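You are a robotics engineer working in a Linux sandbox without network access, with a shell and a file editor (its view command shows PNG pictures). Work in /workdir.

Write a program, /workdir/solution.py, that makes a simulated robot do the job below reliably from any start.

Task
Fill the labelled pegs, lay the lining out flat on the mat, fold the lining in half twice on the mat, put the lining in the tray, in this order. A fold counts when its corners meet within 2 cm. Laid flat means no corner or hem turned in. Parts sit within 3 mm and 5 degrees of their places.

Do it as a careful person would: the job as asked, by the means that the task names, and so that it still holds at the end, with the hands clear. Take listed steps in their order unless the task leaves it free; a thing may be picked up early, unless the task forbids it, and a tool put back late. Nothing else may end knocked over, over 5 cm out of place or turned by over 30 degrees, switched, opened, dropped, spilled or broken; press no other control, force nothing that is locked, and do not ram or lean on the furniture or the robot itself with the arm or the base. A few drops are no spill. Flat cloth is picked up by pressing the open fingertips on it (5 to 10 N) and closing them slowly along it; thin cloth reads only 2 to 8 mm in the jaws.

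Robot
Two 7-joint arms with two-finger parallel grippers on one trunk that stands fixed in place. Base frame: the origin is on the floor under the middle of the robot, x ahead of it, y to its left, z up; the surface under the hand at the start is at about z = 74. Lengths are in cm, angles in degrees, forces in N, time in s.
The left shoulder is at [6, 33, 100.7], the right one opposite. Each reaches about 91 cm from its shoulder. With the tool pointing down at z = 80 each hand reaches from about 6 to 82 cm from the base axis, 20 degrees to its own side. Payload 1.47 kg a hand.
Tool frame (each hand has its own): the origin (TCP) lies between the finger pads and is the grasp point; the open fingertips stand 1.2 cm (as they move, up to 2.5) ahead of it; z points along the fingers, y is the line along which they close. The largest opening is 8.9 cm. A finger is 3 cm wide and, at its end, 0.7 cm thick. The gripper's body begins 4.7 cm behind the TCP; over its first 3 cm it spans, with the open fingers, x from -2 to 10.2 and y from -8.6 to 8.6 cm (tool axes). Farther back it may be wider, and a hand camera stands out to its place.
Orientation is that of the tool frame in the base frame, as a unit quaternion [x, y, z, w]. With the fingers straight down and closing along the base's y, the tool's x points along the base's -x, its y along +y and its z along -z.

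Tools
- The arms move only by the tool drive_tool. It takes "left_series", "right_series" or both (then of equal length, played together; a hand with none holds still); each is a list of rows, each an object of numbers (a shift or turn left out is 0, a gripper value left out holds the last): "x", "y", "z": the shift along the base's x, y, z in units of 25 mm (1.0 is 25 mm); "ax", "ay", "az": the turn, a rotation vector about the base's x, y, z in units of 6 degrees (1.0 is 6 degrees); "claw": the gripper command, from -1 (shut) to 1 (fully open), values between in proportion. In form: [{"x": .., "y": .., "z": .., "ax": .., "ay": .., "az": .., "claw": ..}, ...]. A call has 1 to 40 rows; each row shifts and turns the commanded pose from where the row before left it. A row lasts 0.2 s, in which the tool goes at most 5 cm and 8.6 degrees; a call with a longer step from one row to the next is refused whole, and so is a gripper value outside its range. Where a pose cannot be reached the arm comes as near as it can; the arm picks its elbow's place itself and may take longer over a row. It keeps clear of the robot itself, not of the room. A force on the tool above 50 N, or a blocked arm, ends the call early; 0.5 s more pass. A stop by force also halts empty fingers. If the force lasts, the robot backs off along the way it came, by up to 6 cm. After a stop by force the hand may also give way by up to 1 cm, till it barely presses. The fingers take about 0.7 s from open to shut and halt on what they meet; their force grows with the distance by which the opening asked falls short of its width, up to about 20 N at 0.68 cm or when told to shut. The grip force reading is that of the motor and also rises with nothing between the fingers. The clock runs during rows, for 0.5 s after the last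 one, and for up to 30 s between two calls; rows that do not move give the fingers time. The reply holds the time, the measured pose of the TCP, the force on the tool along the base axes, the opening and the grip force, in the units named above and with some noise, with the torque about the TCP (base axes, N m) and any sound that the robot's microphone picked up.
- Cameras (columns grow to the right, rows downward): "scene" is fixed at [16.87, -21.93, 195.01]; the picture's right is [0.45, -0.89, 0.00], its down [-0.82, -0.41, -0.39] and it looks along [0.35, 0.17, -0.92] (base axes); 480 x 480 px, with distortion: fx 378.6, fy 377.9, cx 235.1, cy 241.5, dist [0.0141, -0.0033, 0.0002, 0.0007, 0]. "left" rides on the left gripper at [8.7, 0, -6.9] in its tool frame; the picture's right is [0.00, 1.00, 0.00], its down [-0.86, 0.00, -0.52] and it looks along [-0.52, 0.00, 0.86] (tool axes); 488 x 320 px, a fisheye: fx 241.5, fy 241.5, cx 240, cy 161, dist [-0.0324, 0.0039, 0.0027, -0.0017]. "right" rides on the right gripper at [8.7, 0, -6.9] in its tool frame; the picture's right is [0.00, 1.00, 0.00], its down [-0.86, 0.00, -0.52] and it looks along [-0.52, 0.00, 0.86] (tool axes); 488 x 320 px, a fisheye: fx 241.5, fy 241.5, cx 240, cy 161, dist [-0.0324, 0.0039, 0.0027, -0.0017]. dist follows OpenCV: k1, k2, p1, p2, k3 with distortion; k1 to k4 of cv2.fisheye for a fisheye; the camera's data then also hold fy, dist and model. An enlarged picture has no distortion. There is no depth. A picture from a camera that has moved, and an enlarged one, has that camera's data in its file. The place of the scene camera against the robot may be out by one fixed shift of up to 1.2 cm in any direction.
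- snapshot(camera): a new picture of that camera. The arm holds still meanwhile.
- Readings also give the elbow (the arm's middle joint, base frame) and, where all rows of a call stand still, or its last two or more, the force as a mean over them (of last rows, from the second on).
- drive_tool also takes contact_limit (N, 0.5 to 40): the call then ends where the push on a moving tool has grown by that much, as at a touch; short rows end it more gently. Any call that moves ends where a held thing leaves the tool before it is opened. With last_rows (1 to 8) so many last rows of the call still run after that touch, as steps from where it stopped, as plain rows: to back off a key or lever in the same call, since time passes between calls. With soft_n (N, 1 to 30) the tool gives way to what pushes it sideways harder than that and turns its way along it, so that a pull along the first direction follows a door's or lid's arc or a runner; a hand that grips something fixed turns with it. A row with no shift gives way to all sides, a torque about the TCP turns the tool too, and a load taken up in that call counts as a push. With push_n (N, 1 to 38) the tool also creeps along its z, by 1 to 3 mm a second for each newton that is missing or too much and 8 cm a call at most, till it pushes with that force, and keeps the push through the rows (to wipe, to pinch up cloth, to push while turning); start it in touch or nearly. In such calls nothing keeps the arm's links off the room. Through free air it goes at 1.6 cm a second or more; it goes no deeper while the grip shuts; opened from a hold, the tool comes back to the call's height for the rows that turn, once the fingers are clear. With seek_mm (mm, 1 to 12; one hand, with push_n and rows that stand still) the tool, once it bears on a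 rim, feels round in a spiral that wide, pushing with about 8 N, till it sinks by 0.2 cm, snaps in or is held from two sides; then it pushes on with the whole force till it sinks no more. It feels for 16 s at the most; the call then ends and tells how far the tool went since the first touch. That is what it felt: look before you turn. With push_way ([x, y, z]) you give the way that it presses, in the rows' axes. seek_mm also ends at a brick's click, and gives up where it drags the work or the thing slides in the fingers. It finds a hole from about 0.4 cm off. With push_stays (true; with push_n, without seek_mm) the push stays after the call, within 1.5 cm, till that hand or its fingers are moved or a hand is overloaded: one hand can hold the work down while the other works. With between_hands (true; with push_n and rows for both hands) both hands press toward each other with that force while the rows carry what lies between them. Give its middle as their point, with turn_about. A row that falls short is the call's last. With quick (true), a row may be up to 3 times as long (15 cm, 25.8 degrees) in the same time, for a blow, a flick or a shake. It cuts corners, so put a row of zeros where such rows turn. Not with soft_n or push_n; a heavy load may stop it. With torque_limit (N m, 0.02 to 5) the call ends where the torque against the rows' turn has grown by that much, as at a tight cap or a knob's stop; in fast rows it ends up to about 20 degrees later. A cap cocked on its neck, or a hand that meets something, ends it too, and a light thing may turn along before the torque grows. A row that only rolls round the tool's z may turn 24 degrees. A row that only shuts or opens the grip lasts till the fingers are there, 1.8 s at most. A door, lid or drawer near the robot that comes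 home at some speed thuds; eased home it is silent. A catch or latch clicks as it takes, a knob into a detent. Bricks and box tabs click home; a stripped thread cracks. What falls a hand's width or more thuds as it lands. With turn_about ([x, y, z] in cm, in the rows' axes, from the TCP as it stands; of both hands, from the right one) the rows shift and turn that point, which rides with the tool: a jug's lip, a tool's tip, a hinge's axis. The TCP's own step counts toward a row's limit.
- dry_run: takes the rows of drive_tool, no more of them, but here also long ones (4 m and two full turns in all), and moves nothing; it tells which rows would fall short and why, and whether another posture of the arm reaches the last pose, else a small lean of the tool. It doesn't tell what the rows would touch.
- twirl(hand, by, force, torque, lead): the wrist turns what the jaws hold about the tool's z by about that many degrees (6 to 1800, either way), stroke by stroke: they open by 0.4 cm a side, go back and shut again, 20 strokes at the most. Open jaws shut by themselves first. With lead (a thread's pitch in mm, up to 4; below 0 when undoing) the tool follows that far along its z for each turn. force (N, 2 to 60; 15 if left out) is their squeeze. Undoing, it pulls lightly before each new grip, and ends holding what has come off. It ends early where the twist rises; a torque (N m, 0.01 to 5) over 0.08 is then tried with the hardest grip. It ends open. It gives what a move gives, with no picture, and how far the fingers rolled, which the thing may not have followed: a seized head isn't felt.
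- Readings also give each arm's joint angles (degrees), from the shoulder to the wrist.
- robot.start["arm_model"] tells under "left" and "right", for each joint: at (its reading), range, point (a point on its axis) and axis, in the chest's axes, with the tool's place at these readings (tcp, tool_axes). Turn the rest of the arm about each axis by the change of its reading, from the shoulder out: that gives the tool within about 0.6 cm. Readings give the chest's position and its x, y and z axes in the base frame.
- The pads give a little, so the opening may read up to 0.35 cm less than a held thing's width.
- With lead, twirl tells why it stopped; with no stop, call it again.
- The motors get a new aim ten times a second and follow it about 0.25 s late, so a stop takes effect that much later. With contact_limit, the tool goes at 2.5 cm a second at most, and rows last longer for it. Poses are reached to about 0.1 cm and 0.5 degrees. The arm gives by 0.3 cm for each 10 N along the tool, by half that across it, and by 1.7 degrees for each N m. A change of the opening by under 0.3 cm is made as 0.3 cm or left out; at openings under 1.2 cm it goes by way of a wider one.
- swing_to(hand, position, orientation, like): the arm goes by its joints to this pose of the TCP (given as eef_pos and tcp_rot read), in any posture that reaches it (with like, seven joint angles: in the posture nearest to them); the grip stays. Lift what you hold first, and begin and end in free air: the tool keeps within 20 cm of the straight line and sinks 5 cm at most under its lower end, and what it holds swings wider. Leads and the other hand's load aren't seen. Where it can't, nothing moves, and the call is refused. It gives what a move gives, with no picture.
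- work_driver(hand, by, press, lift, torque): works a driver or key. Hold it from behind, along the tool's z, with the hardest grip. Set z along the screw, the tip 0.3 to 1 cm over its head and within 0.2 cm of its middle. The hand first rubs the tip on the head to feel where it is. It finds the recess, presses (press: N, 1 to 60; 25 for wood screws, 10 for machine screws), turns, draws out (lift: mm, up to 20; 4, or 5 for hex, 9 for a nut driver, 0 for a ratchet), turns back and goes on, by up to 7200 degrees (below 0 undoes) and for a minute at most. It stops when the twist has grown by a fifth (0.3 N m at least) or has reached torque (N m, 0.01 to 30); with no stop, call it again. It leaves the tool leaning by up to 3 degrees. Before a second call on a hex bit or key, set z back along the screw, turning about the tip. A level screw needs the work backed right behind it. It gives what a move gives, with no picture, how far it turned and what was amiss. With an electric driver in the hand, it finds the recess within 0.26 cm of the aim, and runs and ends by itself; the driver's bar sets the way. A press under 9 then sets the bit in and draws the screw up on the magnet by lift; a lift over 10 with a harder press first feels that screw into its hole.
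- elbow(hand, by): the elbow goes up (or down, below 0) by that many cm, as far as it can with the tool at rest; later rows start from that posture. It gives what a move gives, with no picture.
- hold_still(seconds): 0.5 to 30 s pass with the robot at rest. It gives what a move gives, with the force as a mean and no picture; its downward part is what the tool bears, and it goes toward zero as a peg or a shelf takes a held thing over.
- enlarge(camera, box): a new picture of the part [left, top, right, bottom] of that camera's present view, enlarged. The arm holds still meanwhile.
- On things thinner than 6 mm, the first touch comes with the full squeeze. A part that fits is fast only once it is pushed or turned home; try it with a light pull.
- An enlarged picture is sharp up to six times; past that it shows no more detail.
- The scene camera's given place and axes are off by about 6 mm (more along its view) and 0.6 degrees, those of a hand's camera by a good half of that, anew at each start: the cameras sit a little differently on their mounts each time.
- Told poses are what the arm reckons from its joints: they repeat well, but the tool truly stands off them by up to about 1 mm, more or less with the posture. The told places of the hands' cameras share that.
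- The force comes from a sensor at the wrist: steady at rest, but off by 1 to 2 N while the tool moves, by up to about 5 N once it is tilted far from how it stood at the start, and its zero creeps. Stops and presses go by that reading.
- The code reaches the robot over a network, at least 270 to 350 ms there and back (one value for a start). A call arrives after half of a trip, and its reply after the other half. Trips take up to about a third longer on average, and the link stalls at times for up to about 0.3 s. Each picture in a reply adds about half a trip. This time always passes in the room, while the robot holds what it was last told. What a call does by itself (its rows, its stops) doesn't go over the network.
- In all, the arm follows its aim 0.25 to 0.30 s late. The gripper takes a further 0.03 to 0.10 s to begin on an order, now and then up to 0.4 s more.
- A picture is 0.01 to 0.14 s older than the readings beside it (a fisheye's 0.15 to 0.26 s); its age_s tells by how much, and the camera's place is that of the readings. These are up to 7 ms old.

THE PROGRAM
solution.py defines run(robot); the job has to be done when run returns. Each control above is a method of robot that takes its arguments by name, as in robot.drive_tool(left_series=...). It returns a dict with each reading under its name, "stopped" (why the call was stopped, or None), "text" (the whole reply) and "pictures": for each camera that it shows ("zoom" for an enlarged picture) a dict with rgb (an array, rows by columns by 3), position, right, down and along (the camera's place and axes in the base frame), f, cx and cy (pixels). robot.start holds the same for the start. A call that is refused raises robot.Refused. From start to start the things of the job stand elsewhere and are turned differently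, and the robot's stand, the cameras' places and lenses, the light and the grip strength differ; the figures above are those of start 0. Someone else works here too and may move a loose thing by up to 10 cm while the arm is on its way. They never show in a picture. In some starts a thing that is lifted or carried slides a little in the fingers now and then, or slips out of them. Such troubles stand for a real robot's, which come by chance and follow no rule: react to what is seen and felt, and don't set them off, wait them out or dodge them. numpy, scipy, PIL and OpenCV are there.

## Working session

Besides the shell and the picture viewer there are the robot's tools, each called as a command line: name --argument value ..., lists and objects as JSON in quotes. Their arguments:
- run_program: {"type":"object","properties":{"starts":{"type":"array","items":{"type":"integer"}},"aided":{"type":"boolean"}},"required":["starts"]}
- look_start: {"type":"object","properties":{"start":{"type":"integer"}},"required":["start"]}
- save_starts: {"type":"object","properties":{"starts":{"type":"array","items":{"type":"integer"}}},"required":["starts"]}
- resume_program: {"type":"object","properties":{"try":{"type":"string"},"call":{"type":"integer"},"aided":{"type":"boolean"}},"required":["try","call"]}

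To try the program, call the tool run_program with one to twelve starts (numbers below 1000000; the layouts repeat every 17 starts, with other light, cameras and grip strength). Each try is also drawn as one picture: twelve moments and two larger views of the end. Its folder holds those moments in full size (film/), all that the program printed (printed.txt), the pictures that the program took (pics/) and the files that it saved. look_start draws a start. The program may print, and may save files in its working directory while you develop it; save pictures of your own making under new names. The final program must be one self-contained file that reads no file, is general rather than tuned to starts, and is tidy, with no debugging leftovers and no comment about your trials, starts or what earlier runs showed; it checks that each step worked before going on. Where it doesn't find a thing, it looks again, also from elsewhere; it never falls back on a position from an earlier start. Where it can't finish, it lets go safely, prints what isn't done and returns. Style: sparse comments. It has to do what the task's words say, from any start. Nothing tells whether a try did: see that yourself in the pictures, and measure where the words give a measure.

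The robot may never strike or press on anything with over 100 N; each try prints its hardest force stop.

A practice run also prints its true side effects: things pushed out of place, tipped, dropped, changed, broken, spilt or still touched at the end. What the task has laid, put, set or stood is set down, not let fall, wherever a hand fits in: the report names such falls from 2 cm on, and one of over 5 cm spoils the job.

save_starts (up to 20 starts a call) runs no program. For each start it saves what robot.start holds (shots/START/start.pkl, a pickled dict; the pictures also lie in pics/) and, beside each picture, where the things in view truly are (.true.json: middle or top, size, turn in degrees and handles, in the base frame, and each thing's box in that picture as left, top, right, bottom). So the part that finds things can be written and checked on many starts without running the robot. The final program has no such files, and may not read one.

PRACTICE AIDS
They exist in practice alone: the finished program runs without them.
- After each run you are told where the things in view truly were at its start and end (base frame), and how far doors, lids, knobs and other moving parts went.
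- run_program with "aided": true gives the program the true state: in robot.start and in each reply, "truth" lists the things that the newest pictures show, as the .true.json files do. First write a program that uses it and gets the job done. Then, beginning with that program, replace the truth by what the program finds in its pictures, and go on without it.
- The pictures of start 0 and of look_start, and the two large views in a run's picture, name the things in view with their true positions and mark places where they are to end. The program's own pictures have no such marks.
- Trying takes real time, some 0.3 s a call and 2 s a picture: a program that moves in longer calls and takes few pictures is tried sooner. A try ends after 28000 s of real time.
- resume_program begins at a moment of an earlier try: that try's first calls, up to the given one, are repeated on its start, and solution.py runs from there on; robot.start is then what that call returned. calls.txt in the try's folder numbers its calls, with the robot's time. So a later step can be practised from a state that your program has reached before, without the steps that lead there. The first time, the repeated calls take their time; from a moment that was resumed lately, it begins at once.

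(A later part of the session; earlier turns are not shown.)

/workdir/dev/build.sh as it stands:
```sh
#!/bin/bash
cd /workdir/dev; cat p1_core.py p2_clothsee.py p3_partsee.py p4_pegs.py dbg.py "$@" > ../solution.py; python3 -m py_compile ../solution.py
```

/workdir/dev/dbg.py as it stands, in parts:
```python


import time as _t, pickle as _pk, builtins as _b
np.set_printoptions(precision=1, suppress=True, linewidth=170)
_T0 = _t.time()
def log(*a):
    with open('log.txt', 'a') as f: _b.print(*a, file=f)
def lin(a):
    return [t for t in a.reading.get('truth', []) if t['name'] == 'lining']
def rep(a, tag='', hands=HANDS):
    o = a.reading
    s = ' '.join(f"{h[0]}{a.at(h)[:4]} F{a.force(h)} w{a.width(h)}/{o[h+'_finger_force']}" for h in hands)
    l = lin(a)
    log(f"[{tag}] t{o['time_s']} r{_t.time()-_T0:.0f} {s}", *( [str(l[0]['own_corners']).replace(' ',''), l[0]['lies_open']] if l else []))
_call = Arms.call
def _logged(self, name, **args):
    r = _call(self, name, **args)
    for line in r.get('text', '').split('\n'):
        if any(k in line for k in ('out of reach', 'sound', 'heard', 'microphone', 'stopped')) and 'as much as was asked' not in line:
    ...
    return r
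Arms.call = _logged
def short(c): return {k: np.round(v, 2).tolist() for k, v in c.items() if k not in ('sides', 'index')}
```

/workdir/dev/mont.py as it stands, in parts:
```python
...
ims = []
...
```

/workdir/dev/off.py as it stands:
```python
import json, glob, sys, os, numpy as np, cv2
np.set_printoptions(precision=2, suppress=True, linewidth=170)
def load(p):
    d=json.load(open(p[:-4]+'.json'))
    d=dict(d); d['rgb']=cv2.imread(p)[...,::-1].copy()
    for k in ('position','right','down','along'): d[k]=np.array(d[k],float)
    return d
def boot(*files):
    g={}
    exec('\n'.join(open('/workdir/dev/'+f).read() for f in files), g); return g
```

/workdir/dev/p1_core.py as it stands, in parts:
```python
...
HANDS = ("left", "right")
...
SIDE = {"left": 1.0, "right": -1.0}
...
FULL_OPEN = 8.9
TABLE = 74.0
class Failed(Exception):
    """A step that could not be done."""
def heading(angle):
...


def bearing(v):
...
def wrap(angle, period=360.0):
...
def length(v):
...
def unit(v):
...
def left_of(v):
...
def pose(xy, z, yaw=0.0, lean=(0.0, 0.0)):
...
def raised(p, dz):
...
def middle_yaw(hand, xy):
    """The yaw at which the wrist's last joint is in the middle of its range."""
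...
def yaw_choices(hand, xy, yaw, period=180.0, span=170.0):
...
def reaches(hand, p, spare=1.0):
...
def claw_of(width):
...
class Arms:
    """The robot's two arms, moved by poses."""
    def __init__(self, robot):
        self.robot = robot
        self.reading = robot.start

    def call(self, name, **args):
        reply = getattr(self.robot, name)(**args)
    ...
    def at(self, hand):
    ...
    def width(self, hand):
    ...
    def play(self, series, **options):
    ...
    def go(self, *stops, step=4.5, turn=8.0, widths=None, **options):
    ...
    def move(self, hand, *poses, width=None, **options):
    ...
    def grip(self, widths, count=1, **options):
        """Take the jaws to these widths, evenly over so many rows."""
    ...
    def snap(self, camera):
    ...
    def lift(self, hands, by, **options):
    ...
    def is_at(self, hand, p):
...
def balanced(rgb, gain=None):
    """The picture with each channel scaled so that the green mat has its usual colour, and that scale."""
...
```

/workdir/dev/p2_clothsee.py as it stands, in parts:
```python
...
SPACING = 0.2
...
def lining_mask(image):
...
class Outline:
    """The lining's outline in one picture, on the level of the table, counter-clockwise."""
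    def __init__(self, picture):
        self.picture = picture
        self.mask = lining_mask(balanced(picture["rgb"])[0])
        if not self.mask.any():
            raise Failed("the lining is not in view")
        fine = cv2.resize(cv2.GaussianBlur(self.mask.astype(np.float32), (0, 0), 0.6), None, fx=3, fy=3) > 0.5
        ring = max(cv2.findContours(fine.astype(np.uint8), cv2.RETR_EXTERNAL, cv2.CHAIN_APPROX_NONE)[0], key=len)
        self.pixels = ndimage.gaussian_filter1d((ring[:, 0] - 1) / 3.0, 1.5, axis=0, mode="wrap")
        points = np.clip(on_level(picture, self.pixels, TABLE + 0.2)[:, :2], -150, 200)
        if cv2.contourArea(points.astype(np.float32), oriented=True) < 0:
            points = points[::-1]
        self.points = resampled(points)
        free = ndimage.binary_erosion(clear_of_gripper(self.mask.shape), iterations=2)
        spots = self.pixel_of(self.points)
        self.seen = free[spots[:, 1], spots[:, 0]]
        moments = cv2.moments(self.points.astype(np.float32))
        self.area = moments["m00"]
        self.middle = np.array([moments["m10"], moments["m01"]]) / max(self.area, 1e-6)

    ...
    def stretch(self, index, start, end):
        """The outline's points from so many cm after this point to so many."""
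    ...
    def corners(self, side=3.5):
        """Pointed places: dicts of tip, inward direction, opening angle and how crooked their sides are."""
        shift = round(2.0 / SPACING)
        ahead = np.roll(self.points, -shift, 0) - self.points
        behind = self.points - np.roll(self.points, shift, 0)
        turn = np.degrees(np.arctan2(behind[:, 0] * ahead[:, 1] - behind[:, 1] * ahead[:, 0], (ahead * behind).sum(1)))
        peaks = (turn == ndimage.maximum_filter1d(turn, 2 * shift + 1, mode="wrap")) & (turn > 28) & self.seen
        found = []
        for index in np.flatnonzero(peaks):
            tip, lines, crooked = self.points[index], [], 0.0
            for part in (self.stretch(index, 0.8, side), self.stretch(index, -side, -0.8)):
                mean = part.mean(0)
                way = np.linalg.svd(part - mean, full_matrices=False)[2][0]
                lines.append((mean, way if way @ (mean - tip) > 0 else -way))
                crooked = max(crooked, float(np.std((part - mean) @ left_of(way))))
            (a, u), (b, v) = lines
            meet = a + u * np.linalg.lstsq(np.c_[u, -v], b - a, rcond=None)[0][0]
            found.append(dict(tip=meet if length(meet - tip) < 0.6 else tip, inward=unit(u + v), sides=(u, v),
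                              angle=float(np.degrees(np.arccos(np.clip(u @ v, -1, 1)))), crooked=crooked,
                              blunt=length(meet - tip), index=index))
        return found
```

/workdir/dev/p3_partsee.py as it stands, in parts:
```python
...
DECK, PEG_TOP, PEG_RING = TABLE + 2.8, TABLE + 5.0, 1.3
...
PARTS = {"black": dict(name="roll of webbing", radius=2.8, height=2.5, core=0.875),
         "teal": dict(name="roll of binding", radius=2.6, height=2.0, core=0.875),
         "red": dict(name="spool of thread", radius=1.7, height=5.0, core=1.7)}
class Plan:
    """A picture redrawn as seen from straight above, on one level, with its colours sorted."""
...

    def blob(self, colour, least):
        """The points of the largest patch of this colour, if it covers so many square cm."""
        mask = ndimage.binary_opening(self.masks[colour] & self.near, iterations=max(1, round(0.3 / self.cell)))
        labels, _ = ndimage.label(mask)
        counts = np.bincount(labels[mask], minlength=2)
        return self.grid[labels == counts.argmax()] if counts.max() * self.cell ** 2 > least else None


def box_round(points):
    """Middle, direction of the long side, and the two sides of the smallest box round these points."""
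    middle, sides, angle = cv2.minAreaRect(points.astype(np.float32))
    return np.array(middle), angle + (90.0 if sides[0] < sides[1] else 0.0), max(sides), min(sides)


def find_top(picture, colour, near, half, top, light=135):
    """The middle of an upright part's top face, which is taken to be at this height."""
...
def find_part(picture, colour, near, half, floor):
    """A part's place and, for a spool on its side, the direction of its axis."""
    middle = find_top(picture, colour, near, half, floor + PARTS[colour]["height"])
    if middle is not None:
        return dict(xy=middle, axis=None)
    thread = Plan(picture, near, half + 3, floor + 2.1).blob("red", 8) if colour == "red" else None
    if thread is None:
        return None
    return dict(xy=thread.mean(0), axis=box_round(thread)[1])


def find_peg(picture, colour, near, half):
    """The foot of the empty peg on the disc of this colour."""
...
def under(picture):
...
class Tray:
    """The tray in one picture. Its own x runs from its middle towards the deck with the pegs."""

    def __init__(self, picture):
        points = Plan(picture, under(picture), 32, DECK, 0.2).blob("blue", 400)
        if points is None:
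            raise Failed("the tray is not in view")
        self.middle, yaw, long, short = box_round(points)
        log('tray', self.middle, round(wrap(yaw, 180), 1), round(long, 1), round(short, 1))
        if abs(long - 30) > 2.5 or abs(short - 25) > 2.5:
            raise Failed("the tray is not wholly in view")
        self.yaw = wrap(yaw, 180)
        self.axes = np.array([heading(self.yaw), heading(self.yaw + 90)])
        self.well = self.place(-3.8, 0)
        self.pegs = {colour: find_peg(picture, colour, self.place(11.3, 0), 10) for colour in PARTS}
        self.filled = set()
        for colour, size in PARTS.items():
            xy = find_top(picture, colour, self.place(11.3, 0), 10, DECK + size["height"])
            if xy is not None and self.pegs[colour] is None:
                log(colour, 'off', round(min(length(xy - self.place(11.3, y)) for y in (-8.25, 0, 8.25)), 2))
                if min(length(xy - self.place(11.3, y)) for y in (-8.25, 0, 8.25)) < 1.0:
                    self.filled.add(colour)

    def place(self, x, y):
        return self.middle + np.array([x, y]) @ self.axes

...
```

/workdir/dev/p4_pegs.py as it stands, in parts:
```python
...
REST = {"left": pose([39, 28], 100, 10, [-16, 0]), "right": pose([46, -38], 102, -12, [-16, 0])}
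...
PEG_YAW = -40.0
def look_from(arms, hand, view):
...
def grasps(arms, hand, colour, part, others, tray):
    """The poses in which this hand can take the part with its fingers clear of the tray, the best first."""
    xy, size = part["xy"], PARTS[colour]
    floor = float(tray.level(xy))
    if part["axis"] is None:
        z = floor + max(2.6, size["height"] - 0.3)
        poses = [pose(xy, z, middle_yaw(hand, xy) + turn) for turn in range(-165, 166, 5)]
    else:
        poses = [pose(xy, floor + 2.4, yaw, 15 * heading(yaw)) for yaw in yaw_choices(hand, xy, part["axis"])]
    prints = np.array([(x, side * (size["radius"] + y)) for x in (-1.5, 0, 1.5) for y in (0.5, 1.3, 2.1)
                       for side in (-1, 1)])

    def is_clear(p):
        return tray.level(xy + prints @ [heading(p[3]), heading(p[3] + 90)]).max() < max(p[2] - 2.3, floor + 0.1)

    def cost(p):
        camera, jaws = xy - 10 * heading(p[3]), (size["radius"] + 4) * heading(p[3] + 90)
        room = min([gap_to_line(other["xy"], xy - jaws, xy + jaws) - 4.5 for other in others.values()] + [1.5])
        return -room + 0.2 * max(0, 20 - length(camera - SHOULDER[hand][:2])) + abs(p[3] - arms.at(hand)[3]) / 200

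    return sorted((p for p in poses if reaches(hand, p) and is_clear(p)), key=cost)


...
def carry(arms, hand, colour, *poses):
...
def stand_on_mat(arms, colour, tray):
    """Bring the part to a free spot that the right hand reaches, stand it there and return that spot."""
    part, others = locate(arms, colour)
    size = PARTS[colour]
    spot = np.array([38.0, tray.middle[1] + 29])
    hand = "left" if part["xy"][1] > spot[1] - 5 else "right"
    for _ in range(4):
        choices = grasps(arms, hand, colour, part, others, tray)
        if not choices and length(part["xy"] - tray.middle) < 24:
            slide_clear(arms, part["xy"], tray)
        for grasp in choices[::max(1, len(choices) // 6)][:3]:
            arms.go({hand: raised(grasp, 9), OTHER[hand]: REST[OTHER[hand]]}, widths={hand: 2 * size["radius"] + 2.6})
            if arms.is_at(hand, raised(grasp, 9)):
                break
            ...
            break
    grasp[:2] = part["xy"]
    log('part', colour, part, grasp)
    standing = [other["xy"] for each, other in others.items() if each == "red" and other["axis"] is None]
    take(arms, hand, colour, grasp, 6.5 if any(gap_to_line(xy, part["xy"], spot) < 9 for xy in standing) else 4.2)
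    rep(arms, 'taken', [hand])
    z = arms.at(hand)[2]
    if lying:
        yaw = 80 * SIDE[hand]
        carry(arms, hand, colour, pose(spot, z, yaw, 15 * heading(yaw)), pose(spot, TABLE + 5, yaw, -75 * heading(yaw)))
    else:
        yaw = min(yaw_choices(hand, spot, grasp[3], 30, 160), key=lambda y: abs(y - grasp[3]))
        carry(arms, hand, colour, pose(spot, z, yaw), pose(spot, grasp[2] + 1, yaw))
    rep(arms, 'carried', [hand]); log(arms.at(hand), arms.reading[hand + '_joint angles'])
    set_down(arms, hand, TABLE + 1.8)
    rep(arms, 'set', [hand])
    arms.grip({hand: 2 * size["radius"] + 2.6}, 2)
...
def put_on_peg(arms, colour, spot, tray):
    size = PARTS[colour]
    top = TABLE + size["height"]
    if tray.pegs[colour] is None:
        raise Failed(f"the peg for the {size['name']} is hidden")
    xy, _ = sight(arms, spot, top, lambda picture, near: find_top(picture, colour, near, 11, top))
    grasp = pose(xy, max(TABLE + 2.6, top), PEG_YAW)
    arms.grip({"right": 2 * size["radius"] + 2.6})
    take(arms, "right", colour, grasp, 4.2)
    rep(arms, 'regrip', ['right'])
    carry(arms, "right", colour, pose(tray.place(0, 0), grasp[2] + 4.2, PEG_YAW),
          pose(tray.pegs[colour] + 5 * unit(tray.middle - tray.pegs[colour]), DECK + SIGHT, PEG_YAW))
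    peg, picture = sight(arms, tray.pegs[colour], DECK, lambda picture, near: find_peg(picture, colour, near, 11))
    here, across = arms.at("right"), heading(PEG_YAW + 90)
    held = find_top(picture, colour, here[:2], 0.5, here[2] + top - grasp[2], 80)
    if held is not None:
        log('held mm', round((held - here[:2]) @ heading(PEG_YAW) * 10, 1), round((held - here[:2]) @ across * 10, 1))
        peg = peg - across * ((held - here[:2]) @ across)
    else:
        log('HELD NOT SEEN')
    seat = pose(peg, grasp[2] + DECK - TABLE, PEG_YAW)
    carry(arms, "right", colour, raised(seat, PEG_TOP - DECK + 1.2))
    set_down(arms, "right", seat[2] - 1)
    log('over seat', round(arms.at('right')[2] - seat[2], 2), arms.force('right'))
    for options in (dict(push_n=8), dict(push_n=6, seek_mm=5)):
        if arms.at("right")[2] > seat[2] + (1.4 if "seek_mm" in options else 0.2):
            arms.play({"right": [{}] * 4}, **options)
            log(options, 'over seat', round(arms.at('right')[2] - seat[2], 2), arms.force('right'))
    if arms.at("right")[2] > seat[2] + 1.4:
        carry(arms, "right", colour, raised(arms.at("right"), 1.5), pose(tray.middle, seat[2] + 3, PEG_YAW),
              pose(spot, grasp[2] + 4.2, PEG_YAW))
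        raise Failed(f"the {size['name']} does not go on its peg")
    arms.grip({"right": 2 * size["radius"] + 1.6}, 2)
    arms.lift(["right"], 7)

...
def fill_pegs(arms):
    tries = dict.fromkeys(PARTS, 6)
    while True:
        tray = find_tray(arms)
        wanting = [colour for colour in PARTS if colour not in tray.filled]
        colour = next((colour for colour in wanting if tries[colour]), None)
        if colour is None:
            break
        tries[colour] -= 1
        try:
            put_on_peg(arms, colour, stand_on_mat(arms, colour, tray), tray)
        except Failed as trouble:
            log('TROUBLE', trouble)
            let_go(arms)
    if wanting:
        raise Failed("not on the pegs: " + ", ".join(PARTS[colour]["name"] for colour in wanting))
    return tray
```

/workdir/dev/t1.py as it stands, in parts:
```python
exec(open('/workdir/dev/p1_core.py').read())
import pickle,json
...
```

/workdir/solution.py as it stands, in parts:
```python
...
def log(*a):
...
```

run_program --starts '[7]' --aided true

```text
start 7: the program ran to its end; ended at 103 s after 27 calls; force stops 0; side effects: none; picture: runs/046_start7/film.png
truly, at the start (base frame, cm): spool of red thread middle [30.4, 17.8, 77.3], turned -140.0 degrees; roll of teal binding middle [32.0, 33.5, 75.8], turned 10.0 degrees; roll of black webbing middle [29.0, 25.2, 76.0], turned -87.0 degrees; lining middle [58.3, 17.6, 76.2], its own corners [[54.8, 20.4, 74.1], [49.1, 11.4, 75.3], [68.8, 13.7, 74.1], [61.6, 31.1, 74.1]], 26% lying open; mat top [54.5, -8.0, 74.0], turned -90.0 degrees; tray top [37.7, -42.0, 74.5], turned -90.0 degrees; leaflet middle [69.2, -9.2, 87.3], turned -90.0 degrees; trimmings board middle [29.0, 25.6, 74.4], turned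 -87.0 degrees; tray middle [41.5, -42.0, 76.5], turned -90.0 degrees
truly, at the end (base frame, cm): spool of red thread middle [30.4, 17.8, 77.3], turned -140.0 degrees; roll of teal binding middle [32.0, 33.5, 75.8], turned 10.0 degrees; roll of black webbing middle [29.0, 25.2, 76.0], turned -87.0 degrees; lining middle [58.3, 17.6, 76.2], its own corners [[54.8, 20.4, 74.1], [49.1, 11.4, 75.3], [68.8, 13.7, 74.1], [61.6, 31.1, 74.1]], 26% lying open; mat top [54.5, -8.0, 74.0], turned -90.0 degrees; tray top [37.7, -42.0, 74.5], turned -90.0 degrees; tray middle [41.5, -42.0, 76.5], turned -90.0 degrees; trimmings board middle [29.0, 25.6, 74.4], turned -87.0 degrees; leaflet middle [69.2, -9.2, 87.3], turned -90.0 degrees
(42, -3) 45 [ 42.   -3.   77.2 224.9  53.   52.9] [101.0, 61.9, -39.0, 96.3, -32.7, 71.6, 135.2] [3.89, 5.09, 110.89] 11.9
  rest [80.4, -33.9, -59.6, 123.4, -21.2, 90.7, -138.0]
(42, -3) 45 [ 41.8  -3.   77.2 225.2  52.9  53.1] [114.2, 74.8, -56.0, 97.7, -11.4, 65.6, 121.8] [-1.9, 4.71, 105.61] 34.8
  rest [95.6, -52.4, -63.7, 121.3, -33.9, 100.1, -123.2]
(42, -8) 40 [ 42.1  -8.   77.2 220.1  57.5  48. ] [111.7, 76.0, -54.4, 89.6, -14.4, 66.6, 121.4] [-0.8, 4.29, 104.79] 56.3
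  rest [85.5, -38.3, -61.9, 122.6, -24.4, 92.8, -133.9]
(42, -3) 25 [ 42.   -2.9  77.3 205.1  68.   32. ] [119.3, 63.7, -53.5, 116.8, -37.5, 44.8, 136.3] [-3.79, 6.8, 110.89] 77.1
  rest [88.8, -43.2, -62.8, 122.6, -27.5, 94.8, -130.4]
(40, -10) -118 [ 40.1 -10.   77.2  61.6 -35.1 -66.3] [28.9, 45.7, -1.1, 108.0, 83.8, 77.2, -153.4] [27.6, 21.21, 117.41] 95.3
  rest [47.2, -17.9, -35.5, 124.5, -6.2, 85.6, -154.3]
```

```bash
cd /workdir; python3 - <<'E'
s=open('dev/p3_partsee.py').read()
old=s[s.index("        self.pegs = {colour: find_peg"):s.index("    def place(self")]
new='''        self.pegs = {}
        for colour, size in PARTS.items():
            xy = find_top(picture, colour, self.place(11.3, 0), 10, DECK + size["height"])
            if xy is None or min(length(xy - self.place(11.3, y)) for y in (-8.25, 0, 8.25)) > 0.9:
                self.pegs[colour] = find_peg(picture, colour, self.place(11.3, 0), 10)

'''
s=s.replace(old,new)
s=s.replace('''"""The tray in one picture. Its own x runs from its middle towards the deck with the pegs."""''','''"""The tray and its empty pegs in one picture. Its own x runs from its middle towards the pegs."""''')
s=s.replace("        log('tray', self.middle, round(wrap(yaw, 180), 1), round(long, 1), round(short, 1))\n","")
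open('dev/p3_partsee.py','w').write(s)
s=open('dev/p4_pegs.py').read()
s=s.replace('z = floor + max(2.6, size["height"] - 0.3)','z = floor + max(2.6, size["height"] - 1.6)')
s=s.replace('spot = np.array([38.0, tray.middle[1] + 29])\n    hand = "left" if part["xy"][1] > spot[1] - 5 else "right"','spot = np.array([41.0, max(-6.0, tray.middle[1] + 27)])\n    hand = "left" if part["xy"][1] > spot[1] - 10 else "right"')
s=s.replace("yaw = 80 * SIDE[hand]","yaw = middle_yaw(hand, spot) + 90 * SIDE[hand]")
s=s.replace('max(TABLE + 2.6, top), PEG_YAW)','max(TABLE + 2.6, top - 1), PEG_YAW)')
old=s[s.index("    held = find_top(picture, colour, here"):s.index('    carry(arms, "right", colour, raised(seat')]
new='''    held = find_top(picture, colour, here[:2], 0.5, here[2] + top - grasp[2], 80) if colour != "red" else None
    if held is not None:
        arms.squint = (held - here[:2]) @ across
    log('squint', held is not None, round(arms.squint * 10, 1))
    seat = pose(peg - arms.squint * across, grasp[2] + DECK - TABLE, PEG_YAW)
'''
s=s.replace(old,new)
s=s.replace('arms.play({"right": [{}] * 4}, **options)','arms.play({"right": [{}] * 8}, **options)')
s=s.replace("tries = dict.fromkeys(PARTS, 6)","tries = dict.fromkeys(PARTS, 10)")
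s=s.replace('''        wanting = [colour for colour in PARTS if colour not in tray.filled]
        colour = next((colour for colour in wanting if tries[colour]), None)''','''        colour = next((colour for colour in tray.pegs if tries[colour]), None)''')
s=s.replace("    if wanting:\n","    if tray.pegs:\n").replace("for colour in wanting))","for colour in tray.pegs))")
open('dev/p4_pegs.py','w').write(s)
s=open('dev/p1_core.py').read()
s=s.replace("        self.reading = robot.start\n","        self.reading = robot.start\n        self.squint = 0.0  # how far to the side the right camera sees what is between the fingers\n")
open('dev/p1_core.py','w').write(s)
E
grep -l 'hang_trail(a, hand)$' runs/0[01]*/solution.py | head -20; ls runs | head -30 | tr '\n' ' '
```

```text
runs/008_start3/solution.py
runs/008_start4/solution.py
runs/008_start7/solution.py
runs/008_start8/solution.py
runs/009_start15/solution.py
runs/009_start3/solution.py
runs/009_start4/solution.py
runs/009_start5/solution.py
runs/009_start7/solution.py
runs/009_start8/solution.py
002_start0 003_start0 004_start0 005_start0 006_start0 007_start0 008_start3 008_start4 008_start7 008_start8 009_start15 009_start3 009_start4 009_start5 009_start7 009_start8 010_start3 011_start3 012_start3 013_start3 014_start3 015_start3 016_start3 017_start3 018_start3 019_start3 020_start3 021_start3 022_start3 023_start3 
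```

```bash
cd /workdir; ls runs/009_start3/pics/*.png | xargs -n1 basename | tr '\n' ' '; F=""; for s in 3 4 7 8; do F="$F $(ls runs/009_start$s/pics/*_{left,right}.png | sort | tail -3)"; done; python3 dev/mont.py tmp/m.png 3 1 $F
```

```text
000_left.png 000_right.png 000_scene.png 002_left.png 011_right.png 015_right.png 023_scene.png 030_left.png 042_scene.png 050_right.png 
```

View /workdir/tmp/m.png

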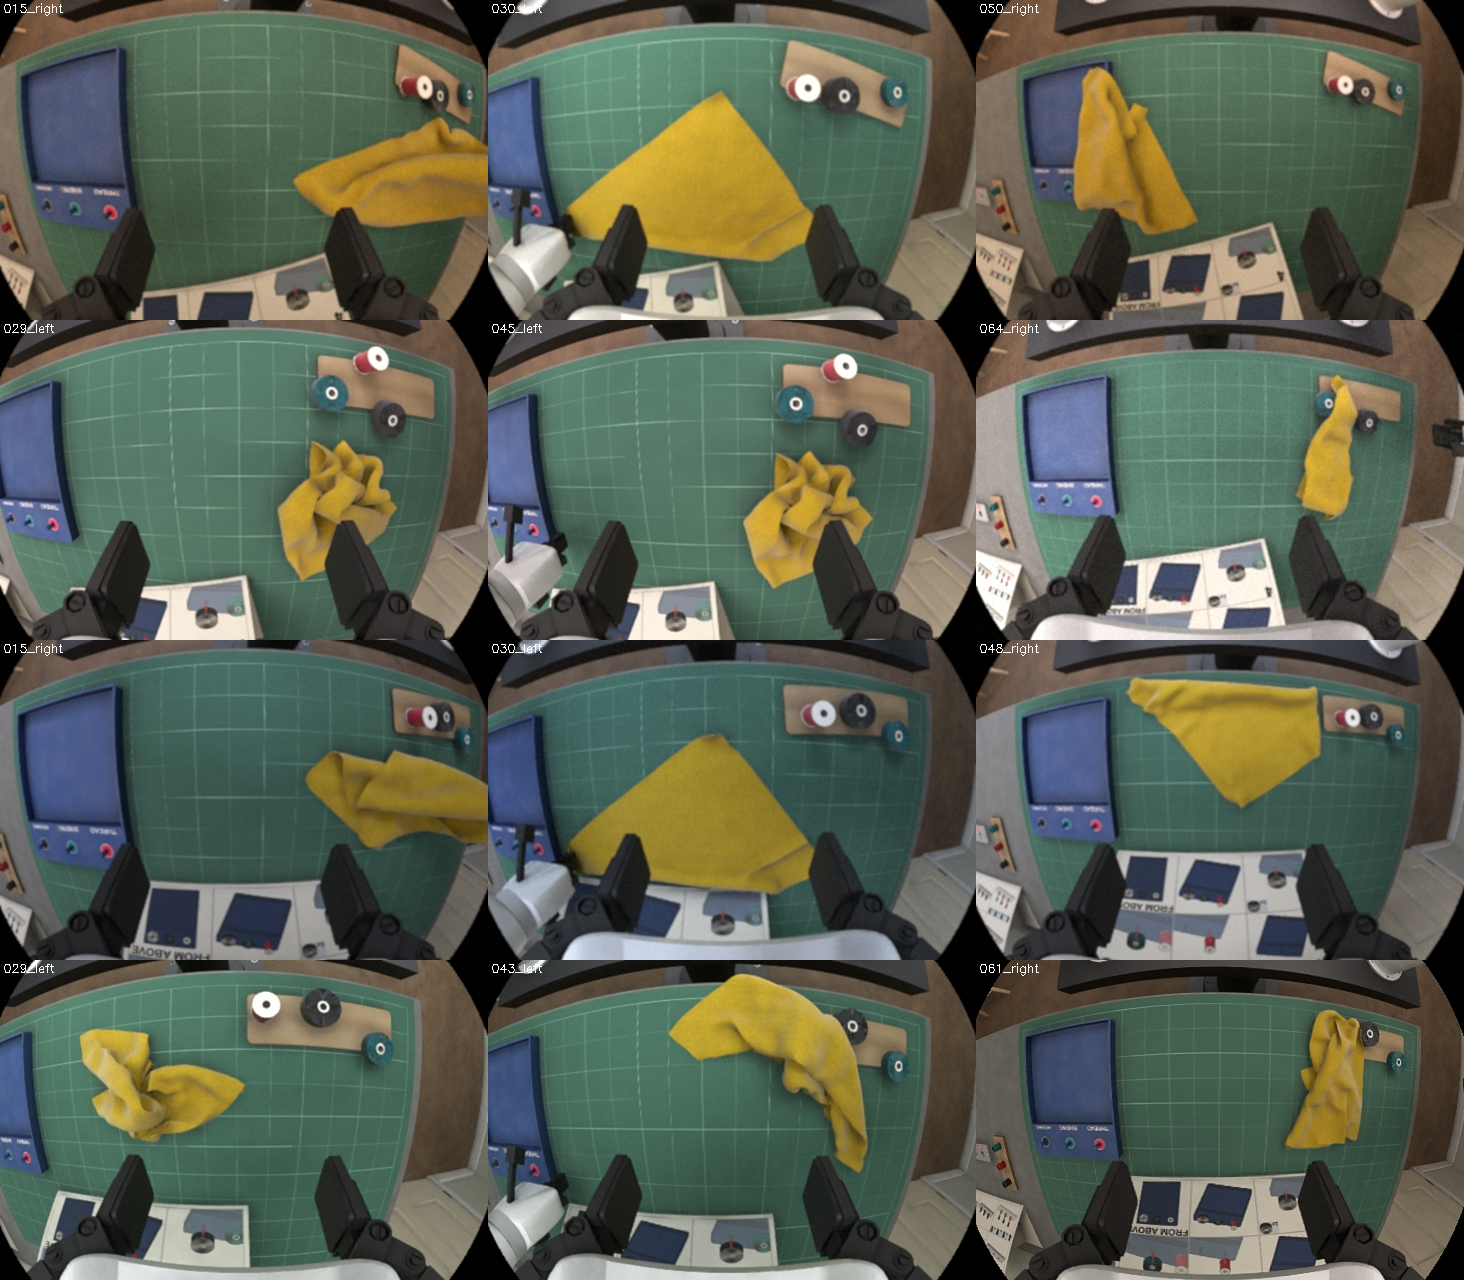

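```bash
cd /workdir; python3 - <<'E'
s=open('dev/p2_clothsee.py').read()
s=s.replace('self.mask = lining_mask(balanced(picture["rgb"])[0])','self.mask = lining_mask(picture["image"])')
s=s.replace('''                              blunt=length(meet - tip), index=index))
        return found
''','''                              blunt=length(meet - tip), index=index,
                              runs=(self.straight(index, 1, a, u), self.straight(index, -1, b, v))))
        return found

    def straight(self, index, sense, point, way):
        """For how many cm the outline follows this line."""
        part = self.stretch(index, 0, 12) if sense > 0 else self.stretch(index, -12, 0)[::-1]
        off = abs((part - point) @ left_of(way))[4:] > 0.3 + 0.02 * np.arange(len(part) - 4) * SPACING
        return (4 + (off.argmax() if off.any() else len(off))) * SPACING
''')
open('dev/p2_clothsee.py','w').write(s)
E
cat > dev/p5_spread.py <<'E'


# ---------------------------------------------------------------- laying the lining flat

LONG, SHORT = 39.0, 32.5
TOUCH = TABLE + 2.4
TENT, ALONG, INSIDE = 4.2, 4.3, 1.6


def find_board(arms):
    for view in (REST["left"], pose([40, 38], 104, 20, [-16, 0])):
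        picture = look_from(arms, "left", view)
        plan = Plan(picture, under(picture), 26, TABLE + 0.8, 0.2)
        plan.near &= plan.grid[..., 0] > 23
        for points in plan.blobs("wood", 110):
            middle, yaw, long, short = box_round(points)
            if abs(long - 24) < 3 and abs(short - 7.5) < 1.5:
                return middle, yaw
    raise Failed("the board is not in view")


def slide_board(arms, middle, yaw, by):
    """Take the board by its long edges and slide it so far to the left."""
    yaw = 90 + wrap(yaw - 90, 180)
    grasp = pose(middle - 4 * heading(yaw), TABLE + 1.75, yaw)
    arms.move("left", raised(grasp, 8), raised(grasp, 2), width=FULL_OPEN)
    arms.move("left", grasp, step=0.5, contact_limit=4)
    arms.grip({"left": 6.8}, 3)
    arms.move("left", grasp + [0, by, 0.2, 0, 0, 0], step=1.5)
    arms.grip({"left": FULL_OPEN}, 2)
    arms.lift(["left"], 9)


def claw_rows(start, end, count):
    return [{"claw": claw_of(width)} for width in np.linspace(start, end, count + 1)[1:]]


def land(arms, spots, width):
    """Bring the fingertips to just over these spots."""
    arms.go({hand: raised(spot, float(np.clip(arms.at(hand)[2] - spot[2], 6, 12))) for hand, spot in spots.items()},
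            {hand: raised(spot, 2.5) for hand, spot in spots.items()}, widths=dict.fromkeys(spots, width))
    if not all(arms.is_at(hand, raised(spot, 2.5)) for hand, spot in spots.items()):
        raise Failed("the lining is out of reach")
    arms.go({hand: raised(spot, 0.5) for hand, spot in spots.items()}, step=0.5, contact_limit=8)


def check_hold(arms, hands):
    if min(arms.width(hand) for hand in hands) < 0.08:
        raise Failed("the lining is not in the fingers")


def pinch(arms, spots):
    land(arms, spots, TENT)
    arms.play({hand: [{}] * 3 + claw_rows(TENT, 0, 5) + [{}] for hand in spots}, push_n=8)
    arms.lift(spots, 3, step=1.5)
    rep(arms, 'pinched', spots)
    check_hold(arms, spots)


def unpinch(arms, hands):
    """Open the fingers while they press on the table, which pulls the pleat out."""
    arms.go({hand: np.r_[arms.at(hand)[:2], TOUCH + 0.7, arms.at(hand)[3:]] for hand in hands}, step=1.5)
    arms.play({hand: [{}] * 4 + claw_rows(0.3, TENT + 0.6, 5) + [{}] for hand in hands}, push_n=5)
    arms.lift(hands, 7)


def bear(arms, *stops, step=3.0):
    """Move hands that hold the lining."""
    arms.go(*stops, step=step)
    check_hold(arms, [hand for hand in stops[0] if hand in arms.holding])


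def at_corner(arms, hand, corner, side, facing):
    """The pose that pinches this side's hem near the corner, such that the hand can turn the corner to `facing`."""
    u, v = corner["sides"][side], corner["sides"][1 - side]
    xy = corner["tip"] + ALONG * u + INSIDE * unit(v - (v @ u) * u)
    turn = wrap(facing - bearing(corner["inward"]))
    yaw = min(yaw_choices(hand, xy, bearing(u) + 90), key=lambda y: abs(y + turn - 80 * SIDE[hand]))
    arms.holding[hand] = yaw + turn - facing
    return pose(xy, TOUCH, yaw)


def flaw(corner):
    return abs(corner["angle"] - 88) + 100 * corner["crooked"] + 4 * (12 - min(max(corner["runs"]), 7) - min(*corner["runs"], 5))


def see(arms, hand, xy, z=104):
    yaw = middle_yaw(hand, xy) - SIDE[hand] * 165
    yaw = max(yaw, 0) if hand == "left" else min(yaw, 0)
    arms.move(hand, pose(xy, z, yaw, -16 * heading(yaw)), width=FULL_OPEN)
    return Outline(arms.snap(hand))


def trail(arms, corner, edge):
    """Let the lining hang from this corner and lay it down as a rope; return the corner at the rope's tail."""
    pinch(arms, {"left": at_corner(arms, "left", corner, int(np.argmax(corner["runs"])), -90)})
    yaw = arms.holding["left"] - 90
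    here = arms.at("left")
    bear(arms, {"left": pose(here[:2] * 0.6 + [17, 10], 106, here[3] * 0.6 + yaw * 0.4)},
         {"left": pose([43, 12], 127, yaw, [12, -8])}, {"left": pose([42, edge + 14], 126, yaw, [18, -28])}, step=4)
    bear(arms, {"left": pose([43, edge + 42], 103, yaw, [5, -5])}, {"left": pose([43, edge + 66], 82, yaw)}, step=3.5)
    rep(arms, 'trailed', ['left'])
    outline = see(arms, "right", [48, edge + 26])
    held = arms.at("left")[:2]
    return max(outline.corners(), key=lambda c: length(c["tip"] - held) - flaw(c) / 15)


def abreast(arms, middle, gap, z, splay):
    """Both hands side by side along y; the held corners face each other, turned by `splay` towards +x."""
    return {hand: pose(np.array(middle) + [0, SIDE[hand] * gap / 2], z,
                       arms.holding[hand] - SIDE[hand] * (90 - splay)) for hand in HANDS}


def tauten(arms, middle, z, splay, most):
    gap = length(arms.at("left")[:3] - arms.at("right")[:3]) - 2
    bear(arms, {hand: raised(arms.at(hand), 6) for hand in HANDS}, abreast(arms, middle, gap, z, splay))
    arms.go(abreast(arms, middle, most, z, splay), step=0.5, contact_limit=3)
    check_hold(arms, HANDS)
    rep(arms, 'taut')
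    return length(arms.at("left")[:3] - arms.at("right")[:3]) - 0.5


def lay_by_hem(arms, edge):
    y = edge + 24
    gap = tauten(arms, [57, y], 110, 45, 38)
    log('gap', round(gap, 1))
    bear(arms, abreast(arms, [56, y], gap, 106, 45), abreast(arms, [42, y], gap, 92, 45),
         abreast(arms, [29, y], gap, 80, 45), abreast(arms, [26.5, y], gap, 78, 45), step=2.5)
    unpinch(arms, HANDS)
    arms.holding.clear()


def open_out(arms, edge):
    outline = see(arms, "left", [54, 26])
    corners = [c for c in outline.corners() if reaches("left", pose(c["tip"], TOUCH), 3)]
    corner = min(corners, key=flaw)
    for _ in range(3):
        log('corner', short(corner), round(flaw(corner)))
        corner = trail(arms, corner, edge)
        span = length(corner["tip"] - arms.at("left")[:2])
        log('tail', short(corner), round(flaw(corner)), 'span', round(span, 1))
        if span > 40 and flaw(corner) < 45:
            break
        unpinch(arms, ["left"])
    pinch(arms, {"right": at_corner(arms, "right", corner, int(np.argmax(corner["runs"])), 90)})
    y = edge + 30
    gap = tauten(arms, [30, y], 104, 0, 50)
    log('gap', round(gap, 1))
    bear(arms, abreast(arms, [50, y], gap, 81, 0), abreast(arms, [53, y], gap, 78, 0), step=2.5)
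    unpinch(arms, ["left"])
    outline = see(arms, "left", [44, y + 6], 102)
    held = arms.at("right")[:2]
    for c in outline.corners(): log('  ', short(c), round(flaw(c)), round(length(c['tip'] - held), 1))
    rep(arms, 'triangle', [])
    corner = min(outline.corners(), key=lambda c: c["tip"][0] + flaw(c) / 5)
    side = int(np.argmax([u @ (held - corner["tip"]) for u in corner["sides"]]))
    pinch(arms, {"left": at_corner(arms, "left", corner, side, -45)})
    lay_by_hem(arms, edge)
E
python3 - <<'E'
s=open('/workdir/dev/p3_partsee.py').read()
old=s[s.index("    def blob(self"):s.index("def box_round")]
new='''    def blobs(self, colour, least):
        """The points of each patch of this colour that covers so many square cm, the largest first."""
        mask = ndimage.binary_opening(self.masks[colour] & self.near, iterations=max(1, round(0.3 / self.cell)))
        labels, _ = ndimage.label(mask)
        counts = np.bincount(labels[mask], minlength=2)
        return [self.grid[labels == k] for k in np.argsort(-counts) if counts[k] * self.cell ** 2 > least]


'''
s=s.replace(old,new)
s=s.replace('''.blob("red", 8) if colour == "red" else None
    if thread is None:
        return None
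    return dict(xy=thread.mean(0), axis=box_round(thread)[1])''','''.blobs("red", 8) if colour == "red" else []
    return dict(xy=thread[0].mean(0), axis=box_round(thread[0])[1]) if thread else None''')
s=s.replace('''        points = Plan(picture, under(picture), 32, DECK, 0.2).blob("blue", 400)
        if points is None:''','''        patches = Plan(picture, under(picture), 32, DECK, 0.2).blobs("blue", 400)
        if not patches:''').replace("box_round(points)\n        if abs(long - 30)","box_round(patches[0])\n        if abs(long - 30)")
open('/workdir/dev/p3_partsee.py','w').write(s)
s=open('/workdir/dev/p1_core.py').read()
s=s.replace("        self.squint = 0.0","        self.holding = {}  # for each hand on a corner, its yaw less the way in which that corner opens\n        self.squint = 0.0")
open('/workdir/dev/p1_core.py','w').write(s)
s=open('/workdir/dev/dbg.py').read()
s=s.replace("np.round(v, 2).tolist() for k, v in c.items() if k not in ('sides', 'index')}","np.round(v, 2 if k == 'crooked' else 1).tolist() for k, v in c.items() if k not in ('sides', 'index', 'blunt')}")
open('/workdir/dev/dbg.py','w').write(s)
E
sed -i 's/p4_pegs.py dbg.py/p4_pegs.py p5_spread.py dbg.py/' dev/build.sh
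cat > dev/t3.py <<'E'
import sys; sys.path.insert(0,'/workdir/dev')
from off import *
g=boot('p1_core.py','p2_clothsee.py','p3_partsee.py','p4_pegs.py','p5_spread.py','dbg.py'); g['log']=print; globals().update(g)
def L(p):
    d=load(p); d['image']=balanced(d['rgb'])[0]; return d
for d in sorted(glob.glob('runs/044_start*')):
    p=L(sorted(glob.glob(d+'/pics/*_left.png'))[-2])
    plan = Plan(p, under(p), 26, TABLE + 0.8, 0.2); plan.near &= plan.grid[..., 0] > 23
    print(d[-7:],[np.round(np.r_[box_round(b)],1) for b in plan.blobs('wood',110)])
for s in range(17):
    p=L(f'shots/{s}/pics/000_left.png'); T=[t for t in json.load(open(f'shots/{s}/pics/000_left.true.json')) if t['name']=='lining'] if 0 else None
    o=Outline(p); cs=sorted(o.corners(),key=flaw)[:2]
    print(s,[(c['tip'].round(1).tolist(),round(c['angle']),np.round(c['runs'],1).tolist(),round(flaw(c))) for c in cs])
E
python3 dev/t3.py
```

```text
_start1 [array([29.9, 25.6, 90. , 23.4,  7.2])]
start10 [array([31. , 25.8, 85.1, 23.9,  7.4])]
start14 [array([29.7, 35.4, 85.2, 23.8,  7.4])]
_start2 [array([29.5, 25.4, 90. , 22.6,  7.4])]
_start4 [array([29.3, 35.5, 90. , 24.2,  7.4])]
_start5 [array([29.8, 25.9, 90. , 24. ,  7.4])]
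_start6 [array([29.8, 35.1, 90. , 23.4,  7.2])]
_start7 [array([28.9, 25.5, 93.7, 23.3,  7.3])]
_start8 [array([29.8, 25.4, 90. , 23.2,  7.2])]
_start9 [array([29.2, 35.5, 90. , 23.6,  7.4])]
0 [([60.9, 40.4], 95, [9.0, 4.2], 18), ([69.7, 26.3], 134, [6.0, 8.4], 52)]
1 [([45.6, 25.3], 82, [8.6, 9.6], 10), ([57.4, 33.5], 90, [4.8, 4.8], 15)]
2 [([51.6, 34.5], 97, [6.6, 7.0], 14), ([58.7, 38.0], 100, [3.8, 5.6], 30)]
3 [([52.4, 33.2], 94, [9.2, 4.6], 10), ([64.3, 14.8], 105, [4.6, 12.2], 30)]
4 [([63.4, 22.6], 83, [12.2, 6.4], 9), ([49.1, 40.5], 106, [6.6, 5.8], 28)]
5 [([67.5, 15.7], 95, [6.8, 12.0], 9), ([43.2, 24.7], 97, [6.6, 6.6], 15)]
6 []
7 [([60.6, 30.8], 90, [7.8, 5.2], 7), ([49.3, 11.3], 79, [7.4, 3.6], 33)]
8 [([67.9, 16.5], 90, [12.2, 5.4], 8), ([45.9, 28.1], 101, [5.6, 8.6], 16)]
9 [([63.7, 42.4], 96, [5.4, 9.2], 11), ([47.8, 33.5], 105, [7.2, 7.8], 24)]
10 [([52.5, 32.1], 90, [9.8, 5.6], 5), ([41.5, 26.0], 112, [6.2, 4.8], 33)]
11 [([51.4, 36.0], 96, [5.6, 6.4], 13), ([58.7, 33.2], 89, [6.2, 3.8], 21)]
12 [([60.6, 18.2], 127, [10.2, 8.2], 43), ([50.9, 36.2], 106, [4.0, 4.0], 43)]
13 [([71.6, 18.4], 94, [7.8, 10.2], 10), ([59.0, 37.2], 93, [5.6, 4.4], 18)]
14 [([47.5, 45.0], 82, [5.2, 4.6], 20), ([57.9, 48.5], 97, [7.0, 4.2], 21)]
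15 [([50.4, 32.9], 95, [11.2, 4.4], 13), ([63.7, 14.8], 97, [8.0, 5.2], 14)]
16 [([54.0, 40.6], 114, [5.2, 5.2], 51), ([42.1, 33.9], 129, [6.0, 5.2], 53)]
```

```bash
cd /workdir; cat > dev/e29.py <<'E'
def run(robot):
    a = Arms(robot)
    try:
        tray = fill_pegs(a)
        edge = tray.middle[1] + 12.5
        middle, yaw = find_board(a)
        slide_board(a, middle, yaw, min(15, edge + 66 - middle[1]))
        log('CLOTH', a.reading['time_s'])
        open_out(a, edge)
        a.move('left', pose([35, 38], 100, 20))
        o = see(a, 'right', [42, edge + 22], 112)
        a.call('enlarge', camera='right', box=[130, 10, 360, 220])
        rep(a, 'flat', [])
        print('area', round(o.area), lin(a)[0]['lies_open'])
    except Failed as e:
        print('FAILED', e)
        a.snap('scene')
    print(a.reading['time_s'], round(_t.time()-_T0))
E
dev/build.sh e29.py
```

```text
(no output)
```

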